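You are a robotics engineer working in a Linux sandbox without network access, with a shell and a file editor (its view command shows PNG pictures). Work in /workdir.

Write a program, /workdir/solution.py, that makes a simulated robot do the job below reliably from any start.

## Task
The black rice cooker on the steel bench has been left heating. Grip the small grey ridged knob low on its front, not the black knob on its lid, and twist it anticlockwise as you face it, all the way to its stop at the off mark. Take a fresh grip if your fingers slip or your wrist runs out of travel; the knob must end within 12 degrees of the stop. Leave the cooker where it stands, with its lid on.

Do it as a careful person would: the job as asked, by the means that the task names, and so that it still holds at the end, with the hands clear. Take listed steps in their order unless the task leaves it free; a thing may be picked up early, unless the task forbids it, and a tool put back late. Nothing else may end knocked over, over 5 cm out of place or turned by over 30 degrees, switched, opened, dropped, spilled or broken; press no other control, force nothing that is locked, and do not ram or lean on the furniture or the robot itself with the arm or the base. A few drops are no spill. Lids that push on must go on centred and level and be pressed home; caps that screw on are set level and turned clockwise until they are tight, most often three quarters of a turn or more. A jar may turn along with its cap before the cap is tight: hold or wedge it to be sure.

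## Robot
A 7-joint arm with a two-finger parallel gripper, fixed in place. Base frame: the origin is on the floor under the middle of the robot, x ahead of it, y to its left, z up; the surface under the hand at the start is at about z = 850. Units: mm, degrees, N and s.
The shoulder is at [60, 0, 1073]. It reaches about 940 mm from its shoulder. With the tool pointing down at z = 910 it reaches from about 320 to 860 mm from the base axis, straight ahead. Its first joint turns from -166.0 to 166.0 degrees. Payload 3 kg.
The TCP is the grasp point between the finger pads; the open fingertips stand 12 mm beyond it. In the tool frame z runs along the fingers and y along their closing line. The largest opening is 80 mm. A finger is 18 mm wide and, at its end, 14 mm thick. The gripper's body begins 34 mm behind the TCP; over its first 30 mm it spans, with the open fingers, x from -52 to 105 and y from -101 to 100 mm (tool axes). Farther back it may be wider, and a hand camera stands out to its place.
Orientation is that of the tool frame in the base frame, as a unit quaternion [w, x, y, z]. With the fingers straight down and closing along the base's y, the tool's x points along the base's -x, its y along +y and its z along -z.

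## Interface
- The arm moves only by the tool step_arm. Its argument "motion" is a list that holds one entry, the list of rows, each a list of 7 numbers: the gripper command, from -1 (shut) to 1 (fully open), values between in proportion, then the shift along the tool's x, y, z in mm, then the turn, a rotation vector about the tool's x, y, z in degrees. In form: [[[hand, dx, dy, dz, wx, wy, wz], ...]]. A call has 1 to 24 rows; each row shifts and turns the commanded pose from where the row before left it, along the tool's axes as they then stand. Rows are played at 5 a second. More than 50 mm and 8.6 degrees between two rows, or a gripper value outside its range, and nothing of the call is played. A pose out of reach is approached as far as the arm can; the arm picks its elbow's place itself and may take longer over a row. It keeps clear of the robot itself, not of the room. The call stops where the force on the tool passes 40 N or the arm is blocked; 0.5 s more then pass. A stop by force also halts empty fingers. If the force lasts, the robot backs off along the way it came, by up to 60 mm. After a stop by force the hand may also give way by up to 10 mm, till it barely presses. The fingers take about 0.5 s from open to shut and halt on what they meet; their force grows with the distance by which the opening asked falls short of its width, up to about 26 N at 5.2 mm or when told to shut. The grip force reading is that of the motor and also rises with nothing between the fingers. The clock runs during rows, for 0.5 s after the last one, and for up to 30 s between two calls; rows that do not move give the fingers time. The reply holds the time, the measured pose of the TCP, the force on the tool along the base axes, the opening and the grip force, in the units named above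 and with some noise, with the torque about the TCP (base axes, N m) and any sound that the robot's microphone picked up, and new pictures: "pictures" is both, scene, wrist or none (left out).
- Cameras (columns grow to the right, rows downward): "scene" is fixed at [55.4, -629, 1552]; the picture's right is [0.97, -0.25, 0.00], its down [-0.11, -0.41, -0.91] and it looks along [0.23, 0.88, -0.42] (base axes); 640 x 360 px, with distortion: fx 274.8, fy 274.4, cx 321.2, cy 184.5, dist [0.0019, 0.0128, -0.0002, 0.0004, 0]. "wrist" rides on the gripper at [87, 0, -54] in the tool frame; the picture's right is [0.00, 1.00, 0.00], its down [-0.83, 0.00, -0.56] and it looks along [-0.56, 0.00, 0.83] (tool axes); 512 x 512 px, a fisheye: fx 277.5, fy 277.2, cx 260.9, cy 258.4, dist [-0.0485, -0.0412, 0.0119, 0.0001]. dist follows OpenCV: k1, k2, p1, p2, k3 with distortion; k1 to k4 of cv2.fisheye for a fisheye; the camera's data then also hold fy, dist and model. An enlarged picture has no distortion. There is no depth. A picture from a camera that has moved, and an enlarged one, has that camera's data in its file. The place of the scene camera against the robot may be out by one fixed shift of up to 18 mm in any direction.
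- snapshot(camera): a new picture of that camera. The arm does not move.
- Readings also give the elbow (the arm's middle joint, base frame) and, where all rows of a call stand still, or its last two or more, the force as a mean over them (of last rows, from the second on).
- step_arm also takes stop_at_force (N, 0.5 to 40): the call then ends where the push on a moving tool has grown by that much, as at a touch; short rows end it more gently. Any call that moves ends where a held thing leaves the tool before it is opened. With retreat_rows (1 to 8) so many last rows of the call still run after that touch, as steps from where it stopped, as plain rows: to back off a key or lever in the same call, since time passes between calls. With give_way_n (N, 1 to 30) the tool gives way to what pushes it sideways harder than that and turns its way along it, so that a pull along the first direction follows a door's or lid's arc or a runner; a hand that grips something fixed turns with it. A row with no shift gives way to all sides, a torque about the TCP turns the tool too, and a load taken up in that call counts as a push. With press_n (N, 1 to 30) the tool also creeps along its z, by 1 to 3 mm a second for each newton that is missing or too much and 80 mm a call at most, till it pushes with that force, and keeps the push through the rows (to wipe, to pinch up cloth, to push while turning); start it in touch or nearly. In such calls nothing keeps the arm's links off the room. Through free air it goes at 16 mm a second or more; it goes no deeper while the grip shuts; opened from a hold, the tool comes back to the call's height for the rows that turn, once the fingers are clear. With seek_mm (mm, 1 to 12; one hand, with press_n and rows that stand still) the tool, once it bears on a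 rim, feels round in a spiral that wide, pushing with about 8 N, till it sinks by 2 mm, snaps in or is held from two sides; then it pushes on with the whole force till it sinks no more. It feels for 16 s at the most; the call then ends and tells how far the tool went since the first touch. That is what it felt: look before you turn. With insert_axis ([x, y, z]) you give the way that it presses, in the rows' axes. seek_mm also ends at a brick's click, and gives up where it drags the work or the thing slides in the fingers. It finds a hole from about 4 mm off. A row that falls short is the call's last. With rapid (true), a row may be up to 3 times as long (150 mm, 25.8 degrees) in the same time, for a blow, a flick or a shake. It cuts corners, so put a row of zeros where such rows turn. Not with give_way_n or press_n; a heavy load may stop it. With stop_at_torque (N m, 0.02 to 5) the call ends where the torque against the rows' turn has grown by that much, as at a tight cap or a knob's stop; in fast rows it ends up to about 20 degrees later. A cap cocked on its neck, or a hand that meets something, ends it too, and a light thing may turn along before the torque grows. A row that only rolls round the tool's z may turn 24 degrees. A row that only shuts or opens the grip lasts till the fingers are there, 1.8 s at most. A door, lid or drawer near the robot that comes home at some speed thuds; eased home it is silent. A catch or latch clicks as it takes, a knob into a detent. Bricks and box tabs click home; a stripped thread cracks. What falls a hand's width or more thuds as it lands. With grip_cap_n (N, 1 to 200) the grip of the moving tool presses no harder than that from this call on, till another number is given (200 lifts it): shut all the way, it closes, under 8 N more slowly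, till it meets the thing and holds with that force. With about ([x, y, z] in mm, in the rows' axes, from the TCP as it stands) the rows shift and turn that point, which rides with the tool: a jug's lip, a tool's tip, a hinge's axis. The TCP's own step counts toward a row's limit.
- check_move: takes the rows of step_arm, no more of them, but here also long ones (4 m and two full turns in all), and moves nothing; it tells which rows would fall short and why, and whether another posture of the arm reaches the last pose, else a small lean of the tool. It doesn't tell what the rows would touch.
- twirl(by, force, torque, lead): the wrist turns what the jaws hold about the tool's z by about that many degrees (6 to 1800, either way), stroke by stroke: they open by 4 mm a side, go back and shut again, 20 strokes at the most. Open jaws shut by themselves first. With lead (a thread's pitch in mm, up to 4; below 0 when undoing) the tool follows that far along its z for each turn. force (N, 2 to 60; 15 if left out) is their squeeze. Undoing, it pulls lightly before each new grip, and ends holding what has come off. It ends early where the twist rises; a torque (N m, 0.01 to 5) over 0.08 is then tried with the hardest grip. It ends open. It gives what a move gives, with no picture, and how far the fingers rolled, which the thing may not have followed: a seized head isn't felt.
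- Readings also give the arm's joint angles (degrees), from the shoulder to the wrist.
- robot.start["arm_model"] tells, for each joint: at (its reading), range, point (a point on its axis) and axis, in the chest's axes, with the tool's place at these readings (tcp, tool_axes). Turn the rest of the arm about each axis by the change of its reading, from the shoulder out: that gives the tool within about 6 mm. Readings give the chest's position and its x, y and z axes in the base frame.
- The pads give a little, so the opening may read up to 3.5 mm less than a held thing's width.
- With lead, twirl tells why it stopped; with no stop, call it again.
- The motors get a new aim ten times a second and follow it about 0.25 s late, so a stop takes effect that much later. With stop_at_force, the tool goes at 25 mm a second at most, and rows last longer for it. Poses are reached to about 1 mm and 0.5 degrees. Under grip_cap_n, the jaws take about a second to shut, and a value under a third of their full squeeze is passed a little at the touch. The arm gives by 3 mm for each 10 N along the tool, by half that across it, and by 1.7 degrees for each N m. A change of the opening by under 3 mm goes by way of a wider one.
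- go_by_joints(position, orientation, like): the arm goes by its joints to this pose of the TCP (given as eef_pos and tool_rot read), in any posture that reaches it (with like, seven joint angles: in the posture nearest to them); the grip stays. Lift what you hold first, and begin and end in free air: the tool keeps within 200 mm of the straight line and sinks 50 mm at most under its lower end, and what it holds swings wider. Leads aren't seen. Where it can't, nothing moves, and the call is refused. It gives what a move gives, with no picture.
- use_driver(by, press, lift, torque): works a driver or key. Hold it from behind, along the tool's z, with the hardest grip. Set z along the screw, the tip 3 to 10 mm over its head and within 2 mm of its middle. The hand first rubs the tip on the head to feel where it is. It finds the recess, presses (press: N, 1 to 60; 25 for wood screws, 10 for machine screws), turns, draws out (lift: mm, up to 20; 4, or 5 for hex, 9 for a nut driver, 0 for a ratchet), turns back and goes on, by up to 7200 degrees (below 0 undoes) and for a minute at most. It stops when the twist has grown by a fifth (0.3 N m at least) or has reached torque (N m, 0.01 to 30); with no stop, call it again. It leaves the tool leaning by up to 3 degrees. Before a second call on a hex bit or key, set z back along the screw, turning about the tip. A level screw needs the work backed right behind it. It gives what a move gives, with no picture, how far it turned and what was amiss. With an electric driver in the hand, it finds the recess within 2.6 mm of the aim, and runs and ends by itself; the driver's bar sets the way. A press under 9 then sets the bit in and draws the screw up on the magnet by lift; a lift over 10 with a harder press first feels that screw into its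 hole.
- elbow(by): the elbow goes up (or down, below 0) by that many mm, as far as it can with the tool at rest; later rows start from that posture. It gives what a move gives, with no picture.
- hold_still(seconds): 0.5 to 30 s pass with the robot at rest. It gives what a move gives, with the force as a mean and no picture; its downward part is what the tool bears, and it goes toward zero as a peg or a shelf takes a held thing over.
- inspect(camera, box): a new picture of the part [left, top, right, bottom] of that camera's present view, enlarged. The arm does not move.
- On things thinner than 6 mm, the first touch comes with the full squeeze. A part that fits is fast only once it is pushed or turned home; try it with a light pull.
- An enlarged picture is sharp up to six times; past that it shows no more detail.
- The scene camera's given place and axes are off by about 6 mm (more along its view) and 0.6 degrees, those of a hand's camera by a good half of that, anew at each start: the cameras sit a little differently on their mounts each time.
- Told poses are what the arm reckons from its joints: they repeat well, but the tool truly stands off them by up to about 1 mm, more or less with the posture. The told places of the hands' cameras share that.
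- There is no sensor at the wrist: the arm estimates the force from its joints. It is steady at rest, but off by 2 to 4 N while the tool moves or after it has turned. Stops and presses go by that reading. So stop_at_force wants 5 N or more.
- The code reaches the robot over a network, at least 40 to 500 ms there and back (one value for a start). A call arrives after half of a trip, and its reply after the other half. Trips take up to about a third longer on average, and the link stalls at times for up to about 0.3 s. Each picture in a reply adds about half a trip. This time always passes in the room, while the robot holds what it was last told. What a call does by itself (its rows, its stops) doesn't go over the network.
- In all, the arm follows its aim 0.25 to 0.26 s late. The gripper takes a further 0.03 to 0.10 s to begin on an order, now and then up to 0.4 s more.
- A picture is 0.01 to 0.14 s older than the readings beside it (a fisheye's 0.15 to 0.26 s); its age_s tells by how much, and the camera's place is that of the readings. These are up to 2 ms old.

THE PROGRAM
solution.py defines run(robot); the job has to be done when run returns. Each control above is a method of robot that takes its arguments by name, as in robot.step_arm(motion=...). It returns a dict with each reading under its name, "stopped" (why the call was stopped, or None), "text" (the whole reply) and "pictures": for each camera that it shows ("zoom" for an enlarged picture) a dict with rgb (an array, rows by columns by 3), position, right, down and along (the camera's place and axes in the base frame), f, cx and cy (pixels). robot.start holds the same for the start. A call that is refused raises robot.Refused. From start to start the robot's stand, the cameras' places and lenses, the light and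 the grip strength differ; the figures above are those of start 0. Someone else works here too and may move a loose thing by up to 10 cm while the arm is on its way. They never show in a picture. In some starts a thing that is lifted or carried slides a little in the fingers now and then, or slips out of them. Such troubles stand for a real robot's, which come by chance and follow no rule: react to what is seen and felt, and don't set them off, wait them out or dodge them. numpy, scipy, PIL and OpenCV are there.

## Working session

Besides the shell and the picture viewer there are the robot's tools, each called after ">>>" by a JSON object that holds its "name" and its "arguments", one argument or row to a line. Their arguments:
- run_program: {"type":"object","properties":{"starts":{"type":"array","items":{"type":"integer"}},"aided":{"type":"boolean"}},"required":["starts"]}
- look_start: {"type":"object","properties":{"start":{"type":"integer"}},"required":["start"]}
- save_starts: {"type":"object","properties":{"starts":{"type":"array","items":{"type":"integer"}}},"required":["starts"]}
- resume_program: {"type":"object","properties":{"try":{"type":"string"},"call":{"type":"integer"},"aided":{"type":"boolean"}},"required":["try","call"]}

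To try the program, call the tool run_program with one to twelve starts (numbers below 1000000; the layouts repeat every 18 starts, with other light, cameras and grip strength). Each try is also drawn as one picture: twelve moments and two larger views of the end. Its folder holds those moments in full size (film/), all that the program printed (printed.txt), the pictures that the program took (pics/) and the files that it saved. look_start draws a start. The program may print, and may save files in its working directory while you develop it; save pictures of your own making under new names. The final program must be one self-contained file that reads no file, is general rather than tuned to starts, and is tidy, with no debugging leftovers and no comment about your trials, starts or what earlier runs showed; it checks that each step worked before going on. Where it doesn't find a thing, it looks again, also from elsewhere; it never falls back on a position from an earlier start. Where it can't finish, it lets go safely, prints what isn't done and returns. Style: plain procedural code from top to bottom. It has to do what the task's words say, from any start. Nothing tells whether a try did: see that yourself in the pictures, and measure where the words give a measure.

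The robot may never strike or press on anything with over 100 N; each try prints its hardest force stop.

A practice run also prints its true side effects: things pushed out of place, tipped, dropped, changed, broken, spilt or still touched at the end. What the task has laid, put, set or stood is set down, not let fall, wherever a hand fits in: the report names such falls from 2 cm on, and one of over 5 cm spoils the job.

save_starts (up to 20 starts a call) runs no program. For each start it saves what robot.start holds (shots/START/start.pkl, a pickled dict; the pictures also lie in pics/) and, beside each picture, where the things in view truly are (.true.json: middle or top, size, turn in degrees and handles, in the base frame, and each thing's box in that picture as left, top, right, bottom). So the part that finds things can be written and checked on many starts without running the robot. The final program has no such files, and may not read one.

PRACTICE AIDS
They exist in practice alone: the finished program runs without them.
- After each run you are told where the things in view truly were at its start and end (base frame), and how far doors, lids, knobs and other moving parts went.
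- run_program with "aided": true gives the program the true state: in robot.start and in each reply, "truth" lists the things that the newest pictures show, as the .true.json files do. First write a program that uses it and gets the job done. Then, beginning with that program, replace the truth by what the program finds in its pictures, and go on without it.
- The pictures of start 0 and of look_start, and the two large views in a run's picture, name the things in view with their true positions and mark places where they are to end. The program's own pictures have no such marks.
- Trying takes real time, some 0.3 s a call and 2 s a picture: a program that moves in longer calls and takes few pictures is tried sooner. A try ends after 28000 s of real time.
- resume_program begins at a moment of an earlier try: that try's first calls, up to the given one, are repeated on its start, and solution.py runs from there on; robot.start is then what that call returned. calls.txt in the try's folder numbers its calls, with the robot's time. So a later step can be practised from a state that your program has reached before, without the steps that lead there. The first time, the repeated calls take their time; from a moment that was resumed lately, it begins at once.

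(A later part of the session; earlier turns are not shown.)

```bash
cd /workdir; for s in 14 15 17; do echo "== $s"; grep -v '^  play\|fit_dial\|recognise\|^ *$' runs/011_start$s/printed.txt | cut -c1-150; done; grep recognise runs/011_start17/printed.txt | sort -r | head -9; grep play runs/011_start17/printed.txt | cut -c1-140
```

```text
== 14
Traceback (most recent call last):
  File "solution.py", line 477, in run
    _run(robot)
    ~~~~^^^^^^^
  File "solution.py", line 451, in run
    amiss = switch_off(robot, state)
  File "solution.py", line 434, in switch_off
    dial = measure_dial(robot, state, dial)
  File "solution.py", line 381, in measure_dial
  File "solution.py", line 464, in g
    o=f(*a,**k); print(' ',name,fmt(o,*a)); return o
                                ~~~^^^^^^
  File "solution.py", line 468, in <lambda>
KeyError: 0
== 15
Traceback (most recent call last):
  File "solution.py", line 477, in run
    _run(robot)
    ~~~~^^^^^^^
  File "solution.py", line 451, in run
    amiss = switch_off(robot, state)
  File "solution.py", line 434, in switch_off
    dial = measure_dial(robot, state, dial)
  File "solution.py", line 381, in measure_dial
  File "solution.py", line 464, in g
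    o=f(*a,**k); print(' ',name,fmt(o,*a)); return o
                                ~~~^^^^^^
  File "solution.py", line 468, in <lambda>
KeyError: 0
== 17
Not done: the cooker's knob was not found.
  recognise_dial (0.94, array([705.3, 467. , 901. ]))
  recognise_dial (0.92, array([703.4, 459. , 904. ]))
  recognise_dial (0.91, array([707.3, 468.8, 899.5]))
  recognise_dial (0.89, array([709.7, 469.5, 897.4]))
  recognise_dial (0.63, array([144.7, 908.6, 877.9]))
  recognise_dial (0.62, array([1232.9, -333.1,  879.6]))
  recognise_dial (0.62, array([ 435.6, -331.4,  913.4]))
  recognise_dial (0.61, array([857.4, 257.9, 929.4]))
  recognise_dial (0.59, array([841.6, -70.2, 895. ]))
  play [1, 3.4, [482.8, 129.3, 1130.1], [0.6, -2.4, -0.8], 80.0, [16.1, -34.9, 1.0, 153.9, -0.7, 31.1, 2.7], '']
  play [1, 16.2, [321.5, 383.4, 1129.7], [0.2, -3.1, 0.4], 80.0, [55.8, -30.4, 0.2, 150.5, -5.8, 30.2, 10.5], '']
  play [1, 29.8, [469.8, -171.2, 1129.8], [0.9, -1.8, 0.1], 80.0, [-21.1, -34.6, -1.9, 153.7, 1.3, 30.9, -4.0], '']
  play [1, 43.5, [287.0, -409.6, 1130.1], [0.5, 0.4, -0.8], 80.0, [-62.1, -29.5, 0.8, 149.8, 6.7, 30.1, -11.4], '']
  play [1, 57.9, [559.7, -0.1, 1090.3], [0.6, -1.2, -0.3], 80.0, [-0.4, -20.4, 0.4, 148.5, 0.2, 22.2, 0.0], '']
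  play [1, 71.8, [458.3, 321.4, 1090.2], [0.9, -2.7, 0.0], 80.0, [38.0, -18.1, 0.9, 146.4, -4.5, 22.0, 7.8], '']
  play [1, 85.2, [171.1, 469.7, 1130.1], [0.0, -3.5, -0.1], 80.0, [78.5, -26.6, -1.4, 147.4, -8.3, 29.9, 13.4], '']
  play [3, 97.7, [171.1, 469.7, 1130.1], [0.4, -2.9, -0.2], 80.0, [78.5, -26.6, -1.4, 147.4, -8.3, 29.9, 13.4], '']
```

```bash
cd /workdir && cat dev/sol.py
```

```text
"""Twist the rice cooker's heat knob anticlockwise to its stop at the off mark.

The wrist camera finds the knob and measures its place from the marks printed
round it. The knob is too near the bench for a level hand, so the hand grips it
pitched down and swings about the knob's own axis in short strokes. The pointer
is read after each stroke.

A dial is a dict: "centre" (where the knob's axis meets the panel), "normal"
(level, out of the panel) and "mount" (the wrist camera's shift and turn from
its told place, in its own axes). Units are mm, degrees and N.
"""
import cv2
import numpy as np
from scipy.optimize import least_squares
from scipy.spatial.transform import Rotation

UP = np.array([0.0, 0.0, 1.0])
BENCH_Z = 850.0
CAMERA_IN_TOOL = np.array([87.0, 0.0, -54.0])
OPEN, SHUT = 1.0, -1.0

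# The knob: a disc with a ridge across it; a stripe on the ridge is the pointer.
KNOB_HEIGHT = 52.0
KNOB_RADIUS = 16.0
DISC_DEPTH = 10.0
RIDGE_DEPTH = 21.0
RIDGE_WIDTH = 8.6
STRIPE_WIDTH = 3.0
KNOB_TRAVEL = 210.0
# The marks "0", "low", "med" and "high" on the panel: right, up, width, height.
MARKS = np.array([[0.0, 27.4, 3.7, 5.2], [25.6, 8.75, 11.5, 5.5],
                  [17.9, -21.45, 11.6, 4.6], [-13.8, -23.65, 10.9, 5.2]])
MATCH_ANYWHERE = 0.72  # the correlation with the marks that tells the dial from other things
MATCH_NEAR = 0.55      # the correlation that is enough where the dial is expected
FAINTEST = 12          # grey levels of contrast for print

# Tool poses from which to search the bench: bearing, radius, height over it.
SEARCH_POSES = [(15, 500, 280), (50, 500, 280), (-20, 500, 280), (-55, 500, 280),
                (0, 560, 240), (35, 560, 240), (70, 500, 280)]
# Views of the dial: the camera's range, bearing and elevation, then the tool's
# pitch, yaw and roll. Turning the tool brings out the camera's mounting error.
FAR_VIEW = (340, 0, 18, 55, 0, 0)
FRONT_VIEW = (220, 0, 5, 50, 0, 0)
CLOSE_VIEWS = [FRONT_VIEW, (175, 18, 0, 48, 22, 0), (175, -13, 0, 48, -24, 0),
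               (155, 0, 0, 46, 0, 25), (155, 0, 0, 46, 0, -25)]

GRIP_PITCH = 46.0      # the hand clears the cooker and the camera clears the bench
GRIP_STANDOFF = 17.0   # from the panel to the TCP
SWING = 25.0           # the roll either way at which the hand still clears the bench
OVERTURN = 3.0         # seats the knob on its stop
SEATED = 3.0           # no further stroke with the pointer this near the off mark
OFF_WITHIN = 8.0
GUARD_FORCE = 10.0
FREE_HEIGHT = 150.0    # over the bench, for the long moves
MAX_STROKES = 12
MAX_ATTEMPTS = 5


# ---------------------------------------------------------------- geometry

def turn(axis, degrees):
    return Rotation.from_rotvec(axis * degrees, degrees=True).as_matrix()


def level(bearing):
    return turn(UP, bearing)[:, 0]


def bearing_of(vector):
    return np.degrees(np.arctan2(vector[1], vector[0]))


def tool_pose(reading):
    w, x, y, z = reading["tool_rot"]
    return np.array(reading["eef_pos"], float), Rotation.from_quat([x, y, z, w]).as_matrix()


def facing(normal, pitch, roll=0.0):
    """Tool axes that face a panel, pitched down, camera below, rolled anticlockwise."""
    side = np.cross(normal, UP)
    head_on = np.column_stack([-UP, side, -normal])
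    return turn(normal, roll) @ turn(side, pitch) @ head_on


def view_pose(dial, view):
    distance, bearing, elevation, pitch, yaw, roll = view
    normal = dial["normal"]
    axes = turn(UP, yaw) @ facing(normal, pitch, roll)
    out = turn(UP, bearing) @ turn(np.cross(normal, UP), elevation) @ normal
    return dial["centre"] + distance * out - axes @ CAMERA_IN_TOOL, axes


def panel_axes(dial):
    """Rows: right, up and out of the panel, for one who faces it."""
    return np.array([np.cross(UP, dial["normal"]), UP, dial["normal"]])


def on_panel(dial, right, up, out=0.0):
    return dial["centre"] + np.stack(np.broadcast_arrays(right, up, out), -1) @ panel_axes(dial)


def camera_axes(picture):
    return np.column_stack([picture["right"], picture["down"], picture["along"]])


def fisheye_lens(picture):
    matrix = np.array([[picture["f"], 0, picture["cx"]], [0, picture["fy"], picture["cy"]], [0, 0, 1]])
    return matrix, np.array(picture["dist"], float)


# ---------------------------------------------------------------- pictures

def knob_candidates(picture):
    """Rays to knob-sized bright spots on a dark ground in a wrist picture, the likeliest first."""
    shade = np.log(picture["rgb"].mean(2) + 12).astype(np.float32)
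    pixels = np.dstack(np.indices(shade.shape, float)[::-1])
    plane = cv2.fisheye.undistortPoints(pixels.reshape(1, -1, 2), *fisheye_lens(picture)).reshape(pixels.shape)
    rays = np.dstack([plane, np.ones(shade.shape)]) @ camera_axes(picture).T
    rays *= (BENCH_Z + KNOB_HEIGHT - picture["position"][2]) / np.minimum(rays[..., 2:], -1e-3)
    from_base = np.linalg.norm((picture["position"] + rays)[..., :2], axis=2)
    possible = (np.linalg.norm(plane, axis=2) < 2) & (from_base > 300) & (from_base < 1150)
    expected = picture["f"] * KNOB_RADIUS / np.linalg.norm(rays, axis=2)

    score = np.zeros_like(shade)
    for radius in (4.5, 6, 8, 11, 15, 20):
        smooth = cv2.GaussianBlur(shade, (0, 0), radius / 2.2)
        steps = [np.rint(2.2 * radius * level(a)[:2]).astype(int) for a in range(0, 360, 30)]
        ring = np.sort([np.roll(smooth, step, (0, 1)) for step in steps], axis=0)
        fits = possible & (abs(np.log(expected / radius)) < 0.25)
        score = np.maximum(score, fits * (smooth - ring[-4:].mean(0)))
    peaks = (score == cv2.dilate(score, np.ones((25, 25)))) & (score > 0.1)
    return rays[peaks][np.argsort(-score[peaks])[:6]]


def sample(zoom, dial, right, up, out=0.0):
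    """Grey values of an enlarged picture at points given in the panel's axes."""
    seen = in_camera(zoom, dial, on_panel(dial, right, up, out))
    pixels = seen * zoom["f"] + [zoom["cx"], zoom["cy"]]
    grey = cv2.cvtColor(zoom["rgb"], cv2.COLOR_RGB2GRAY).astype(np.float32)
    return cv2.remap(grey, pixels.astype(np.float32), None, cv2.INTER_LINEAR,
                     borderMode=cv2.BORDER_REPLICATE)


def in_camera(zoom, dial, points):
    """Where points fall on the camera's unit picture plane."""
    local = (points - zoom["position"]) @ camera_axes(zoom) - dial["mount"][:3]
    local = local @ turn(dial["mount"][3:], 1.0)
    return local[..., :2] / local[..., 2:]


def grid(half_width, half_height, step):
    across, high = round(half_width / step), round(half_height / step)
    return np.meshgrid(np.arange(-across, across + 1) * step, np.arange(-high, high + 1) * step)


def behind_knob(zoom, dial, right, up):
    """Which points of the panel the knob may hide, however it is turned."""
    eye = panel_axes(dial) @ (zoom["position"] + camera_axes(zoom) @ dial["mount"][:3] - dial["centre"])
    hidden = np.zeros(right.shape, bool)
    for depth in (0.0, DISC_DEPTH, RIDGE_DEPTH):
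        part = depth / eye[2]
        hidden |= np.hypot(right + (eye[0] - right) * part, up + (eye[1] - up) * part) < KNOB_RADIUS
    return hidden


def thin_strokes(image, step):
    """Keep only what is as thin and bright as print."""
    size = 2 * round(1.2 / step) + 1
    return cv2.morphologyEx(image, cv2.MORPH_TOPHAT, np.ones((size, size)))


def match_marks(zoom, dial, reach):
    """Slide the dial in its plane onto the printed marks. Gives a score and the slid dial."""
    step = 0.5
    right, up = grid(34, 34, step)
    pattern = np.zeros(right.shape, np.float32)
    for x, y, width, height in MARKS:
        pattern[(abs(right - x) < width / 2) & (abs(up - y) < height / 2 - 0.5)] = 1
    mask = (np.hypot(right, up) < 33.5) & ~behind_knob(zoom, dial, right, up)
    mask = cv2.erode(mask.astype(np.uint8), np.ones((3, 3)))
    ink = thin_strokes(sample(zoom, dial, *grid(34 + reach, 34 + reach, step)), step)
    scores = cv2.matchTemplate(cv2.GaussianBlur(ink, (0, 0), 2), cv2.GaussianBlur(pattern, (0, 0), 2),
                               cv2.TM_CCOEFF_NORMED, mask=mask)
    scores[~(abs(scores) <= 1)] = 0
    _, score, _, (column, row) = cv2.minMaxLoc(scores)
    return score, dict(dial, centre=on_panel(dial, column * step - reach, row * step - reach))


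def recognise_dial(zoom, ray):
    """Try ranges and headings for a dial along a ray. Gives the best score and its dial."""
    fits = []
    for stretch in 1.05 ** np.arange(-3, 4):
        for heading in range(-60, 61, 8):
            normal = level(bearing_of(-ray) + heading)
            centre = zoom["position"] + stretch * ray - DISC_DEPTH * normal
            fits.append(match_marks(zoom, {"centre": centre, "normal": normal, "mount": np.zeros(6)}, 16))
    return max(fits, key=lambda fit: fit[0])


def sight_marks(zoom, dial, reach):
    """A sighting: the picture, the marks wholly in view and where they are seen. None if under two are."""
    score, dial = match_marks(zoom, dial, reach)
    if score < MATCH_NEAR:
        return None
    marks, middles = [], []
    for x, y, width, height in MARKS:
        right, up = grid(width / 2 + 0.8, height / 2 + 0.8, 0.125)
        if behind_knob(zoom, dial, right + x, up + y).any():
            continue
        middle = np.array([x, y])
        for _ in range(6):
            patch = sample(zoom, dial, right + middle[0], up + middle[1])
            dark, bright = np.percentile(patch, [20, 97])
            if bright - dark < FAINTEST:
                break
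            weight = np.clip((patch - dark) / (bright - dark) - 0.25, 0, 0.5)
            middle += [np.average(right, weights=weight), np.average(up, weights=weight)]
        if bright - dark >= FAINTEST and np.linalg.norm(middle - [x, y]) < 2.5:
            marks.append([x, y])
            middles.append(on_panel(dial, *middle))
    if len(marks) < 2:
        return None
    return zoom, np.array(marks), in_camera(zoom, dial, np.array(middles))


def misses(dial, sighting):
    """By how many mm the dial's marks miss where they were seen."""
    zoom, marks, seen = sighting
    distance = np.linalg.norm(dial["centre"] - zoom["position"])
    return (in_camera(zoom, dial, on_panel(dial, *marks.T)) - seen) * distance


def fit_dial(dial, sightings):
    """The dial and the camera's mount that best explain the sightings."""
    def unpack(x):
        return {"centre": dial["centre"] + x[:3], "normal": turn(UP, x[3]) @ dial["normal"], "mount": x[4:]}

    def residuals(x):
        parts = [x / [30, 30, 30, 10, 3, 3, 3, 0.35, 0.35, 0.35]]
        for sighting in sightings:
            miss = misses(unpack(x), sighting)
            # A picture's aim as a whole is less sure than the shape seen in it.
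            parts += [miss.mean(0) / 0.3, (miss - miss.mean(0)).ravel() / 0.07]
        return np.concatenate(parts)

    return unpack(least_squares(residuals, np.r_[np.zeros(4), dial["mount"]], loss="soft_l1", f_scale=2).x)


def read_pointer(zoom, dial):
    """Degrees clockwise from the off mark to the pointer, or None if the ridge is not plain to see."""
    step = 0.2
    across, along = grid(6.4, 14, step)

    def edges(angle, lengthwise):
        """How sharply the grey changes across a stretch of a ridge that lies at this angle."""
        c, s = level(angle)[:2]
        strip = sample(zoom, dial, across * c + along * s, along * c - across * s, RIDGE_DEPTH)
        return np.gradient(strip[lengthwise].mean(0))

    angles = np.arange(-15.0, 165.0)
    sides = abs(abs(across[0]) - RIDGE_WIDTH / 2) < 1.8
    strength = np.array([abs(edges(a, abs(along[:, 0]) < 13)[sides]).sum() for a in angles])
    if strength.max() < 1.8 * np.median(strength):
        return None
    angle = angles[strength.argmax()]
    stripe = -np.sign(across[0]) * (abs(abs(across[0]) - STRIPE_WIDTH / 2) < 0.7)
    this_end, other_end = (edges(a, along[:, 0] > 7.5) @ stripe for a in (angle, angle + 180))
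    if angle + 180 < KNOB_TRAVEL + 15 and other_end > 3 * abs(this_end) + FAINTEST:
        return angle + 180
    return angle


# ---------------------------------------------------------------- the arm

def play(robot, state, rows, **stops):
    """Play rows and keep the newest reading. False if something stopped them."""
    for first in range(0, len(rows), 24):
        state["reading"] = robot.step_arm(motion=[rows[first:first + 24]], **stops)
        if state["reading"]["stopped"]:
            print("The arm was stopped:", state["reading"]["stopped"])
            return False
    return True


def still(hand, count):
    return [[hand, 0, 0, 0, 0, 0, 0]] * count


def move(robot, state, position, axes):
    """Take the open hand slowly and straight to a pose, stopping at a touch. True if it arrived."""
    here, now = tool_pose(state["reading"])
    rotation = Rotation.from_matrix(now.T @ axes).as_rotvec(degrees=True)
    count = 1 + int(max(np.linalg.norm(position - here) / 5, np.linalg.norm(rotation) / 4))
    rows = [[OPEN, *((position - here) @ now @ turn(rotation, i / count) / count).tolist(),
             *(rotation / count).tolist()] for i in range(count)]
    if not play(robot, state, rows + still(OPEN, 1), stop_at_force=GUARD_FORCE):
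        return False
    here, now = tool_pose(state["reading"])
    askew = np.degrees(Rotation.from_matrix(now.T @ axes).magnitude())
    return np.linalg.norm(position - here) < 6 and askew < 3


def travel(robot, state, position, axes):
    """Go through free air to a pose, arriving with the elbow up and the arm facing it."""
    try:
        state["reading"] = robot.go_by_joints(
            position=position.tolist(), orientation=np.roll(Rotation.from_matrix(axes).as_quat(), 1).tolist(),
            like=[float(bearing_of(position)), 0, 0, 135, 0, 20, 0])
        play(robot, state, still(OPEN, 1))
    except robot.Refused:
        move(robot, state, position, axes)


def let_go(robot, state):
    """Open the fingers and, if the hand is low, draw it back along them."""
    play(robot, state, still(OPEN, 3))
    here, axes = tool_pose(state["reading"])
    if here[2] < BENCH_Z + KNOB_HEIGHT + 60:
        move(robot, state, here - 60 * axes[:, 2], axes)


def zoom_on(robot, state, point, half_size):
    """An enlarged wrist picture of the space round a point."""
    wrist = robot.start["pictures"]["wrist"]
    first, first_axes = tool_pose(robot.start)
    here, axes = tool_pose(state["reading"])
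    local = (first + first_axes @ axes.T @ (point - here) - wrist["position"]) @ camera_axes(wrist)
    pixel = cv2.fisheye.projectPoints(local.reshape(1, 1, 3), np.zeros(3), np.zeros(3),
                                      *fisheye_lens(wrist))[0].ravel()
    height, width = wrist["rgb"].shape[:2]
    half = int(np.clip(wrist["f"] * half_size / np.linalg.norm(local), width / 12 + 1, height / 3))
    column, row = np.clip(pixel, half, [width - half, height - half]).astype(int).tolist()
    box = [column - half, row - half, column + half, row + half]
    return robot.inspect(camera="wrist", box=box)["pictures"]["zoom"]


# ---------------------------------------------------------------- the job

def spot_dial(robot, state):
    """A rough dial from where the hand is now, or None."""
    picture = robot.snapshot(camera="wrist")["pictures"]["wrist"]
    for ray in knob_candidates(picture):
        score, dial = recognise_dial(zoom_on(robot, state, picture["position"] + ray, 70), ray)
        if score > MATCH_ANYWHERE:
            return dial
    return None


def find_dial(robot, state):
    """Search the bench, then face the dial from a safe range and find it anew from there."""
    for bearing, radius, height in SEARCH_POSES:
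        here, axes = tool_pose(state["reading"])
        rise = BENCH_Z + FREE_HEIGHT - here[2]
        if rise > 0:
            move(robot, state, here + rise * axes[:, 2] / axes[2, 2], axes)
        travel(robot, state, radius * level(bearing) + (BENCH_Z + height) * UP, facing(-level(bearing), 60))
        dial = spot_dial(robot, state)
        for _ in range(3):
            if dial is None:
                break
            expected = dial["centre"]
            travel(robot, state, *view_pose(dial, FAR_VIEW))
            dial = spot_dial(robot, state)
            if dial is not None and np.linalg.norm(dial["centre"] - expected) < 50:
                return dial
    return None


def measure_dial(robot, state, dial):
    """Refine the dial from close views. None if they disagree, as when the cooker was moved."""
    sightings = []
    for view in CLOSE_VIEWS:
        if not move(robot, state, *view_pose(dial, view)) and state["reading"]["stopped"]:
            return None
        reach = 12 if sightings else 25
        zooms = [zoom_on(robot, state, dial["centre"], 38 + reach) for _ in range(2)]
        fresh = list(filter(None, (sight_marks(zoom, dial, reach) for zoom in zooms)))
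        if not fresh:
            return None
        sightings += fresh
        dial = fit_dial(dial, sightings)
        worst = max(np.linalg.norm(misses(dial, sighting).mean(0)) for sighting in sightings)
        if worst > 2.5 or np.linalg.norm(dial["mount"][:3]) > 18:
            return None
    return dial


def check_pointer(robot, state, dial):
    """The pointer's angle now; None if it can't be read or the dial is not where it was."""
    zoom = zoom_on(robot, state, dial["centre"], 44)
    score, seen = match_marks(zoom, dial, 8)
    if score < MATCH_NEAR or np.linalg.norm(seen["centre"] - dial["centre"]) > 3:
        return None
    angle = read_pointer(zoom, seen)
    if angle is not None:
        print(f"The pointer is {angle:.0f} degrees from the off mark.")
    return angle


def stroke(robot, state, dial, degrees):
    """Grip the knob afresh, turn it anticlockwise and open. False if any part went wrong."""
    normal = dial["normal"]
    axes = facing(normal, GRIP_PITCH, -SWING)
    if not move(robot, state, dial["centre"] + GRIP_STANDOFF * normal, axes):
        return False
    held = play(robot, state, still(SHUT, 3)) and abs(state["reading"]["gripper_width"] - 2 * KNOB_RADIUS) < 5
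    count = 1 + int(degrees / 4)
    rows = [[SHUT, 0, 0, 0, *(normal @ axes * degrees / count).tolist()]] * count
    turned = held and play(robot, state, rows, stop_at_force=2 * GUARD_FORCE)
    play(robot, state, still(OPEN, 2))
    return turned and state["reading"]["gripper_width"] > 3 * KNOB_RADIUS


def twist_to_stop(robot, state, dial):
    """Make strokes until the pointer is at the off mark or two in a row gain nothing."""
    angle = check_pointer(robot, state, dial)
    idle = 0
    for _ in range(MAX_STROKES):
        if angle is None or angle <= SEATED or idle == 2:
            return
        if not stroke(robot, state, dial, min(2 * SWING, angle + OVERTURN)):
            print("The stroke did not go through.")
            return
        before, angle = angle, check_pointer(robot, state, dial)
        idle = idle + 1 if angle is not None and before - angle < 2 else 0


def switch_off(robot, state):
    """Gives None once the knob is seen to be off with the hand clear, else what is amiss."""
    for _ in range(MAX_ATTEMPTS):
        dial = find_dial(robot, state)
        if dial is None:
            return "the cooker's knob was not found"
        dial = measure_dial(robot, state, dial)
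        if dial is None:
            print("The knob is not where it was expected; looking again.")
            let_go(robot, state)
            continue
        twist_to_stop(robot, state, dial)
        let_go(robot, state)
        move(robot, state, *view_pose(dial, FRONT_VIEW))
        angle = check_pointer(robot, state, dial)
        if angle is not None and angle <= OFF_WITHIN:
            return None
    return "the knob was not seen to reach the off mark"


def run(robot):
    state = {"reading": robot.start}
    try:
        amiss = switch_off(robot, state)
    except robot.Refused as refusal:
        amiss = f"the robot refused a call ({refusal}) before the knob was seen to be off"
    if amiss:
        let_go(robot, state)
        print(f"Not done: {amiss}.")
    else:
        print("Done: the knob is at the off mark and the hand is clear.")
```

```bash
cd /workdir && cat dev/log.py dev/fault.py; ls runs
```

```text
np.set_printoptions(suppress=True,precision=1,linewidth=170)
def _wrap(name,fmt):
    f=globals()[name]
    def g(*a,**k):
        o=f(*a,**k); print(' ',name,fmt(o,*a)); return o
    globals()[name]=g
_d=lambda d:(d['centre'],round(float(bearing_of(d['normal'])),1),d['mount'])
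_wrap('recognise_dial',lambda o,*a:(round(o[0],2),o[1]['centre']))
_wrap('fit_dial',lambda o,*a:(_d(o[0]),len(o[1]),round(float(o[1].max()),2)))
_wrap('play',lambda o,r,s,rows:[len(rows)]+[s['reading'][k] for k in('time','eef_pos','contact_force','gripper_width','joint angles')]+[s['reading'].get('heard','')])

_run=run
def run(robot):
    G=globals(); x=round(robot.start['eef_pos'][0]); f=stroke
    if x==150: G['stroke']=lambda r,s,d,deg:f(r,s,dict(d,centre=on_panel(d,3.5,0,5)),deg)
    if x==466: G['stroke']=lambda r,s,d,deg:f(r,s,dict(d,centre=on_panel(d,-3,3,3)),deg)
    if x==166: G['MATCH_ANYWHERE']=2
    _run(robot)
    print(' '*2450)
002_start0
003_start8
004_start0
005_start0
005_start1
005_start2
005_start3
005_start4
005_start5
005_start6
005_start7
006_start0
006_start1
006_start2
006_start3
006_start4
007_start13
007_start5
007_start8
008_start13
008_start16
008_start4
009_start0
009_start10
009_start11
009_start9
010_start10
010_start16
011_start14
011_start15
011_start17
```

```bash
cd /workdir && sed -i "s/^_wrap('fit_dial'.*/_wrap('fit_dial',lambda o,*a:_d(o))/" dev/log.py && cat dev/sol.py dev/log.py dev/fault.py > solution.py && python -c "import solution" && grep fit_dial dev/log.py
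```

```text
_wrap('fit_dial',lambda o,*a:_d(o))
```

>>> {"name": "run_program", "arguments": {
  "starts": [14,15]
}}

```text
start 14: the program ran to its end; ended at 71 s after 44 calls; force stops 0; side effects: none; picture: runs/012_start14/film.png
truly, at the start (base frame, mm): rice cooker heat dial middle [702.0, 462.0, 902.0], turned to 70.0 degrees (shut 210.0, open 0.0); used noodle cup middle [148.0, 728.0, 902.0], turned -45.0 degrees; kitchen scale tare button middle [70.0, 812.0, 869.0], slid to -0.0 (shut 0.0, open 2.0)
truly, at the end (base frame, mm): rice cooker heat dial middle [704.0, 459.0, 902.0], turned to 210.0 degrees (shut 210.0, open 0.0); rice cooker middle [794.0, 553.0, 945.0], turned -44.0 degrees; rice cooker lid middle [794.0, 553.0, 1065.0], turned -44.0 degrees; mug middle [905.0, 128.0, 897.0], turned -25.0 degrees; kettle switch middle [976.0, 245.0, 888.0], turned to 0.0 degrees (shut 0.0, open 14.0); kettle base middle [1005.0, 353.0, 861.0], turned -45.0 degrees; kettle middle [1028.0, 330.0, 964.0], turned -45.0 degrees; kettle lid middle [1008.0, 350.0, 1065.0], turned to -0.0 degrees (shut 0.0, open 82.0); measuring jug middle [618.0, 810.0, 922.0], turned -45.0 degrees; rice cooker plug middle [957.0, 647.0, 1080.0], turned -45.0 degrees; cereal bowl middle [424.0, 778.0, 884.0], turned -45.0 degrees; mug middle [748.0, -55.0, 897.0], turned -45.0 degrees
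truly, parts that move: rice cooker heat dial turns from 210 (shut) to 0 (open) degrees: 70 at the start, 70 to 210 on the way, 210 at the end; kitchen scale tare button slides from 0 (shut) to 2 (open) mm: -0 at the start, -0 to -0 on the way, -0 at the end; kettle switch turns from 0 (shut) to 14 (open) degrees: 0 at the start, 0 to 0 on the way, 0 at the end; kettle lid turns from 0 (shut) to 82 (open) degrees: -0 at the start, -0 to -0 on the way, -0 at the end
e knob is at the off mark and the hand is clear.

start 15: the program ran to its end; ended at 163 s after 104 calls; force stops 0; side effects: none; picture: runs/012_start15/film.png
truly, at the start (base frame, mm): rice cooker heat dial middle [737.0, 426.0, 902.0], turned to 70.0 degrees (shut 210.0, open 0.0); mug middle [783.0, -90.0, 897.0], turned -45.0 degrees
truly, at the end (base frame, mm): rice cooker heat dial middle [731.0, 431.0, 902.0], turned to 210.0 degrees (shut 210.0, open 0.0); rice cooker middle [827.0, 520.0, 945.0], turned -47.0 degrees; rice cooker lid middle [827.0, 520.0, 1065.0], turned -47.0 degrees; mug middle [940.0, 92.0, 897.0], turned -25.0 degrees; kettle switch middle [1012.0, 209.0, 888.0], turned to 0.0 degrees (shut 0.0, open 14.0); kettle base middle [1041.0, 317.0, 861.0], turned -45.0 degrees; kettle middle [1063.0, 295.0, 964.0], turned -45.0 degrees; kettle lid middle [1044.0, 315.0, 1065.0], turned to -0.0 degrees (shut 0.0, open 82.0); measuring jug middle [654.0, 775.0, 922.0], turned -45.0 degrees; cereal bowl middle [460.0, 742.0, 884.0], turned -45.0 degrees
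truly, parts that move: rice cooker heat dial turns from 210 (shut) to 0 (open) degrees: 70 at the start, 70 to 210 on the way, 210 at the end; kettle switch turns from 0 (shut) to 14 (open) degrees: 0 at the start, 0 to 0 on the way, 0 at the end; kettle lid turns from 0 (shut) to 82 (open) degrees: -0 at the start, -0 to -0 on the way, -0 at the end
e knob is at the off mark and the hand is clear.
```

```bash
cd /workdir && cut -c1-200 runs/012_start14/printed.txt | head -70; echo ------; grep -v "play\|recognise" runs/012_start15/printed.txt | cut -c1-200; cp dev/sol.py solution.py
```

```text
  play [1, 3.4, [482.9, 129.3, 1130.3], [-0.7, 2.9, -1.9], 80.1, [16.4, -34.9, 0.8, 153.8, -1.3, 31.2, 3.1], '']
  recognise_dial (0.92, array([699. , 466.1, 904.5]))
  play [1, 8.6, [542.4, 310.1, 1014.8], [-2.0, 2.8, -3.6], 80.1, [22.3, 0.4, 14.3, 139.3, 38.9, 7.2, -45.6], '']
  recognise_dial (0.92, array([703.5, 466.4, 902. ]))
  play [28, 17.7, [623.7, 379.1, 935.8], [0.4, 0.5, 1.2], 80.1, [15.3, 26.9, 25.4, 118.0, 50.9, -3.1, -65.4], '']
  fit_dial (array([704. , 465. , 902.2]), -134.6, array([ 0. , -0. , -0. ,  0.1,  0. ,  0. ]))
  play [11, 21.2, [664.7, 402.1, 921.5], [0.3, -0.1, -3.3], 80.1, [5.6, 36.3, 32.0, 106.4, 42.6, 10.8, -80.6], '']
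  fit_dial (array([707.3, 468.9, 902.5]), -134.7, array([ 0.6,  1.1,  4.8, -0.1, -0.1,  0. ]))
  play [13, 25.0, [653.1, 412.6, 920.5], [0.1, -2.4, 4.7], 80.1, [66.2, 38.9, -26.5, 108.0, 54.1, -3.2, -25.6], '']
  fit_dial (array([707.2, 468.6, 902.4]), -134.8, array([ 0.8,  1.2,  4.5,  0. , -0.2,  0. ]))
  play [10, 28.2, [662.0, 436.1, 921.1], [0.5, 2.0, -2.1], 80.1, [60.4, 41.3, -20.0, 107.1, 37.1, -14.2, -44.6], '']
  fit_dial (array([707.3, 468.6, 901.4]), -134.8, array([ 0.7,  0.3,  4.8,  0. , -0.2,  0. ]))
  play [14, 32.2, [675.7, 423.1, 921.7], [-2.2, -1.0, -1.3], 80.1, [-6.6, 46.8, 47.9, 104.2, 32.6, 4.7, -47.2], '']
  fit_dial (array([707.5, 468.4, 901.3]), -134.9, array([ 0.8, -0. ,  4.8, -0. , -0.3,  0.1]))
The pointer is 140 degrees from the off mark.
  play [9, 35.8, [693.7, 449.9, 901.1], [-0.2, -2.9, 0.9], 80.1, [0.0, 51.7, 43.4, 96.5, 30.6, 4.7, -45.4], '']
  play [3, 37.4, [690.8, 452.6, 902.2], [-6.9, 2.0, 2.7], 33.0, [0.2, 51.5, 43.5, 96.7, 30.7, 4.7, -45.3], '']
  play [13, 40.7, [691.0, 452.5, 902.3], [-2.7, 4.1, 2.3], 32.7, [59.7, 48.3, -22.5, 99.3, 29.9, -11.8, -35.9], '']
  play [2, 42.5, [691.0, 452.5, 902.4], [3.0, 1.9, 0.3], 79.8, [59.7, 48.2, -22.4, 99.3, 29.9, -11.8, -35.9], '']
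The pointer is 90 degrees from the off mark.
  play [14, 46.4, [697.5, 447.7, 900.4], [-2.7, -4.4, 1.7], 79.8, [-0.6, 52.3, 43.6, 96.0, 27.9, 5.4, -43.2], '']
  play [3, 48.0, [693.4, 453.0, 901.0], [-9.3, 1.8, 3.3], 31.8, [-0.4, 52.3, 43.8, 96.1, 27.9, 5.4, -43.2], '']
  play [13, 51.2, [694.4, 451.7, 901.5], [-4.0, 7.1, 3.6], 31.8, [58.2, 47.9, -21.7, 99.3, 25.6, -11.1, -33.0], 'click']
  play [2, 52.9, [694.3, 451.9, 901.5], [1.4, 4.2, 2.5], 80.1, [58.3, 47.9, -21.8, 99.3, 25.5, -11.1, -33.0], '']
The pointer is 30 degrees from the off mark.
  play [14, 56.9, [698.2, 446.0, 900.2], [-0.2, -3.1, -3.4], 80.1, [-1.5, 52.8, 44.4, 96.8, 24.1, 3.8, -40.1], '']
  play [3, 58.5, [693.0, 451.1, 901.6], [-9.0, 4.0, 2.7], 31.8, [-1.5, 52.8, 44.8, 97.0, 24.0, 4.0, -40.2], '']
  play [9, 60.9, [694.2, 449.8, 899.8], [-5.7, 4.1, 1.1], 31.2, [34.0, 43.4, 4.9, 99.6, 20.3, -8.0, -33.0], 'click']
  play [2, 62.8, [694.3, 449.7, 899.8], [-0.6, 0.2, 1.2], 80.1, [34.0, 43.4, 4.9, 99.6, 20.4, -8.1, -32.9], '']
  play [3, 64.3, [694.3, 449.7, 899.8], [-0.2, -0.5, 1.6], 80.1, [34.0, 43.4, 4.9, 99.6, 20.3, -8.1, -32.9], '']
  play [14, 67.7, [663.6, 421.0, 941.8], [1.5, 1.3, -1.6], 80.1, [33.8, 32.9, 4.8, 111.4, 20.9, -9.7, -32.9], '']
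  play [12, 70.8, [624.8, 385.3, 935.4], [-1.3, -0.9, 0.3], 80.1, [13.6, 27.5, 24.1, 121.4, 19.9, -6.4, -34.4], '']
The pointer is 0 degrees from the off mark.
Done: the knob is at the off mark and the hand is clear.
                                                                                                                                                                                                        
------
  fit_dial (array([742.6, 435.1, 902.2]), -135.2, array([-0. , -0. , -0.2,  0.1, -0. , -0.1]))
  fit_dial (array([742.8, 433.8, 901.5]), -135.2, array([-0.9, -0.2, -0.7,  0.2, -0.1, -0. ]))
  fit_dial (array([742.9, 433.5, 902.4]), -135.0, array([-1.1,  0.4, -1.2,  0.2, -0.1, -0. ]))
  fit_dial (array([743. , 433.5, 902.8]), -134.9, array([-1.4,  0.8, -1.2,  0.2, -0. , -0. ]))
  fit_dial (array([743. , 433.7, 902.5]), -134.9, array([-1. ,  0.7, -1.2,  0.2, -0.1, -0. ]))
The pointer is 140 degrees from the off mark.
The pointer is 89 degrees from the off mark.
  fit_dial (array([739.6, 437.4, 902.3]), -135.9, array([ 0. , -0. , -0.1,  0. , -0. , -0.1]))
  fit_dial (array([739.7, 436.4, 901.3]), -136.1, array([-0.6, -0.2, -0.5,  0.3, -0.1, -0. ]))
  fit_dial (array([739.5, 436. , 902.2]), -136.0, array([-0.6,  0. , -1.1,  0.2, -0.1, -0. ]))
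  fit_dial (array([739.9, 435.8, 902.1]), -136.2, array([-0.8,  0.2, -1.1,  0.2, -0.2, -0. ]))
  fit_dial (array([739.8, 436.1, 902.2]), -136.0, array([-0.7,  0.4, -1. ,  0.2, -0.1, -0. ]))
The pointer is 35 degrees from the off mark.
  fit_dial (array([737.3, 440.1, 901.9]), -136.8, array([-0. , -0. , -0.1,  0.1, -0. , -0. ]))
  fit_dial (array([738.2, 438.1, 901. ]), -137.1, array([-1.9, -0.3, -0.5,  0.3, -0.1,  0. ]))
  fit_dial (array([737.3, 438.7, 899.4]), -136.9, array([-0.5, -2.3, -0.1,  0.2, -0.2,  0. ]))
  fit_dial (array([737.4, 438.7, 901.5]), -136.9, array([-0.5, -0.2, -0.6,  0.2, -0.2,  0. ]))
  fit_dial (array([737.4, 438.8, 901.7]), -136.8, array([-0.6,  0.1, -0.7,  0.2, -0.2,  0. ]))
The pointer is 0 degrees from the off mark.
The pointer is 0 degrees from the off mark.
Done: the knob is at the off mark and the hand is clear.
                                                                                                                                                                                                        
```

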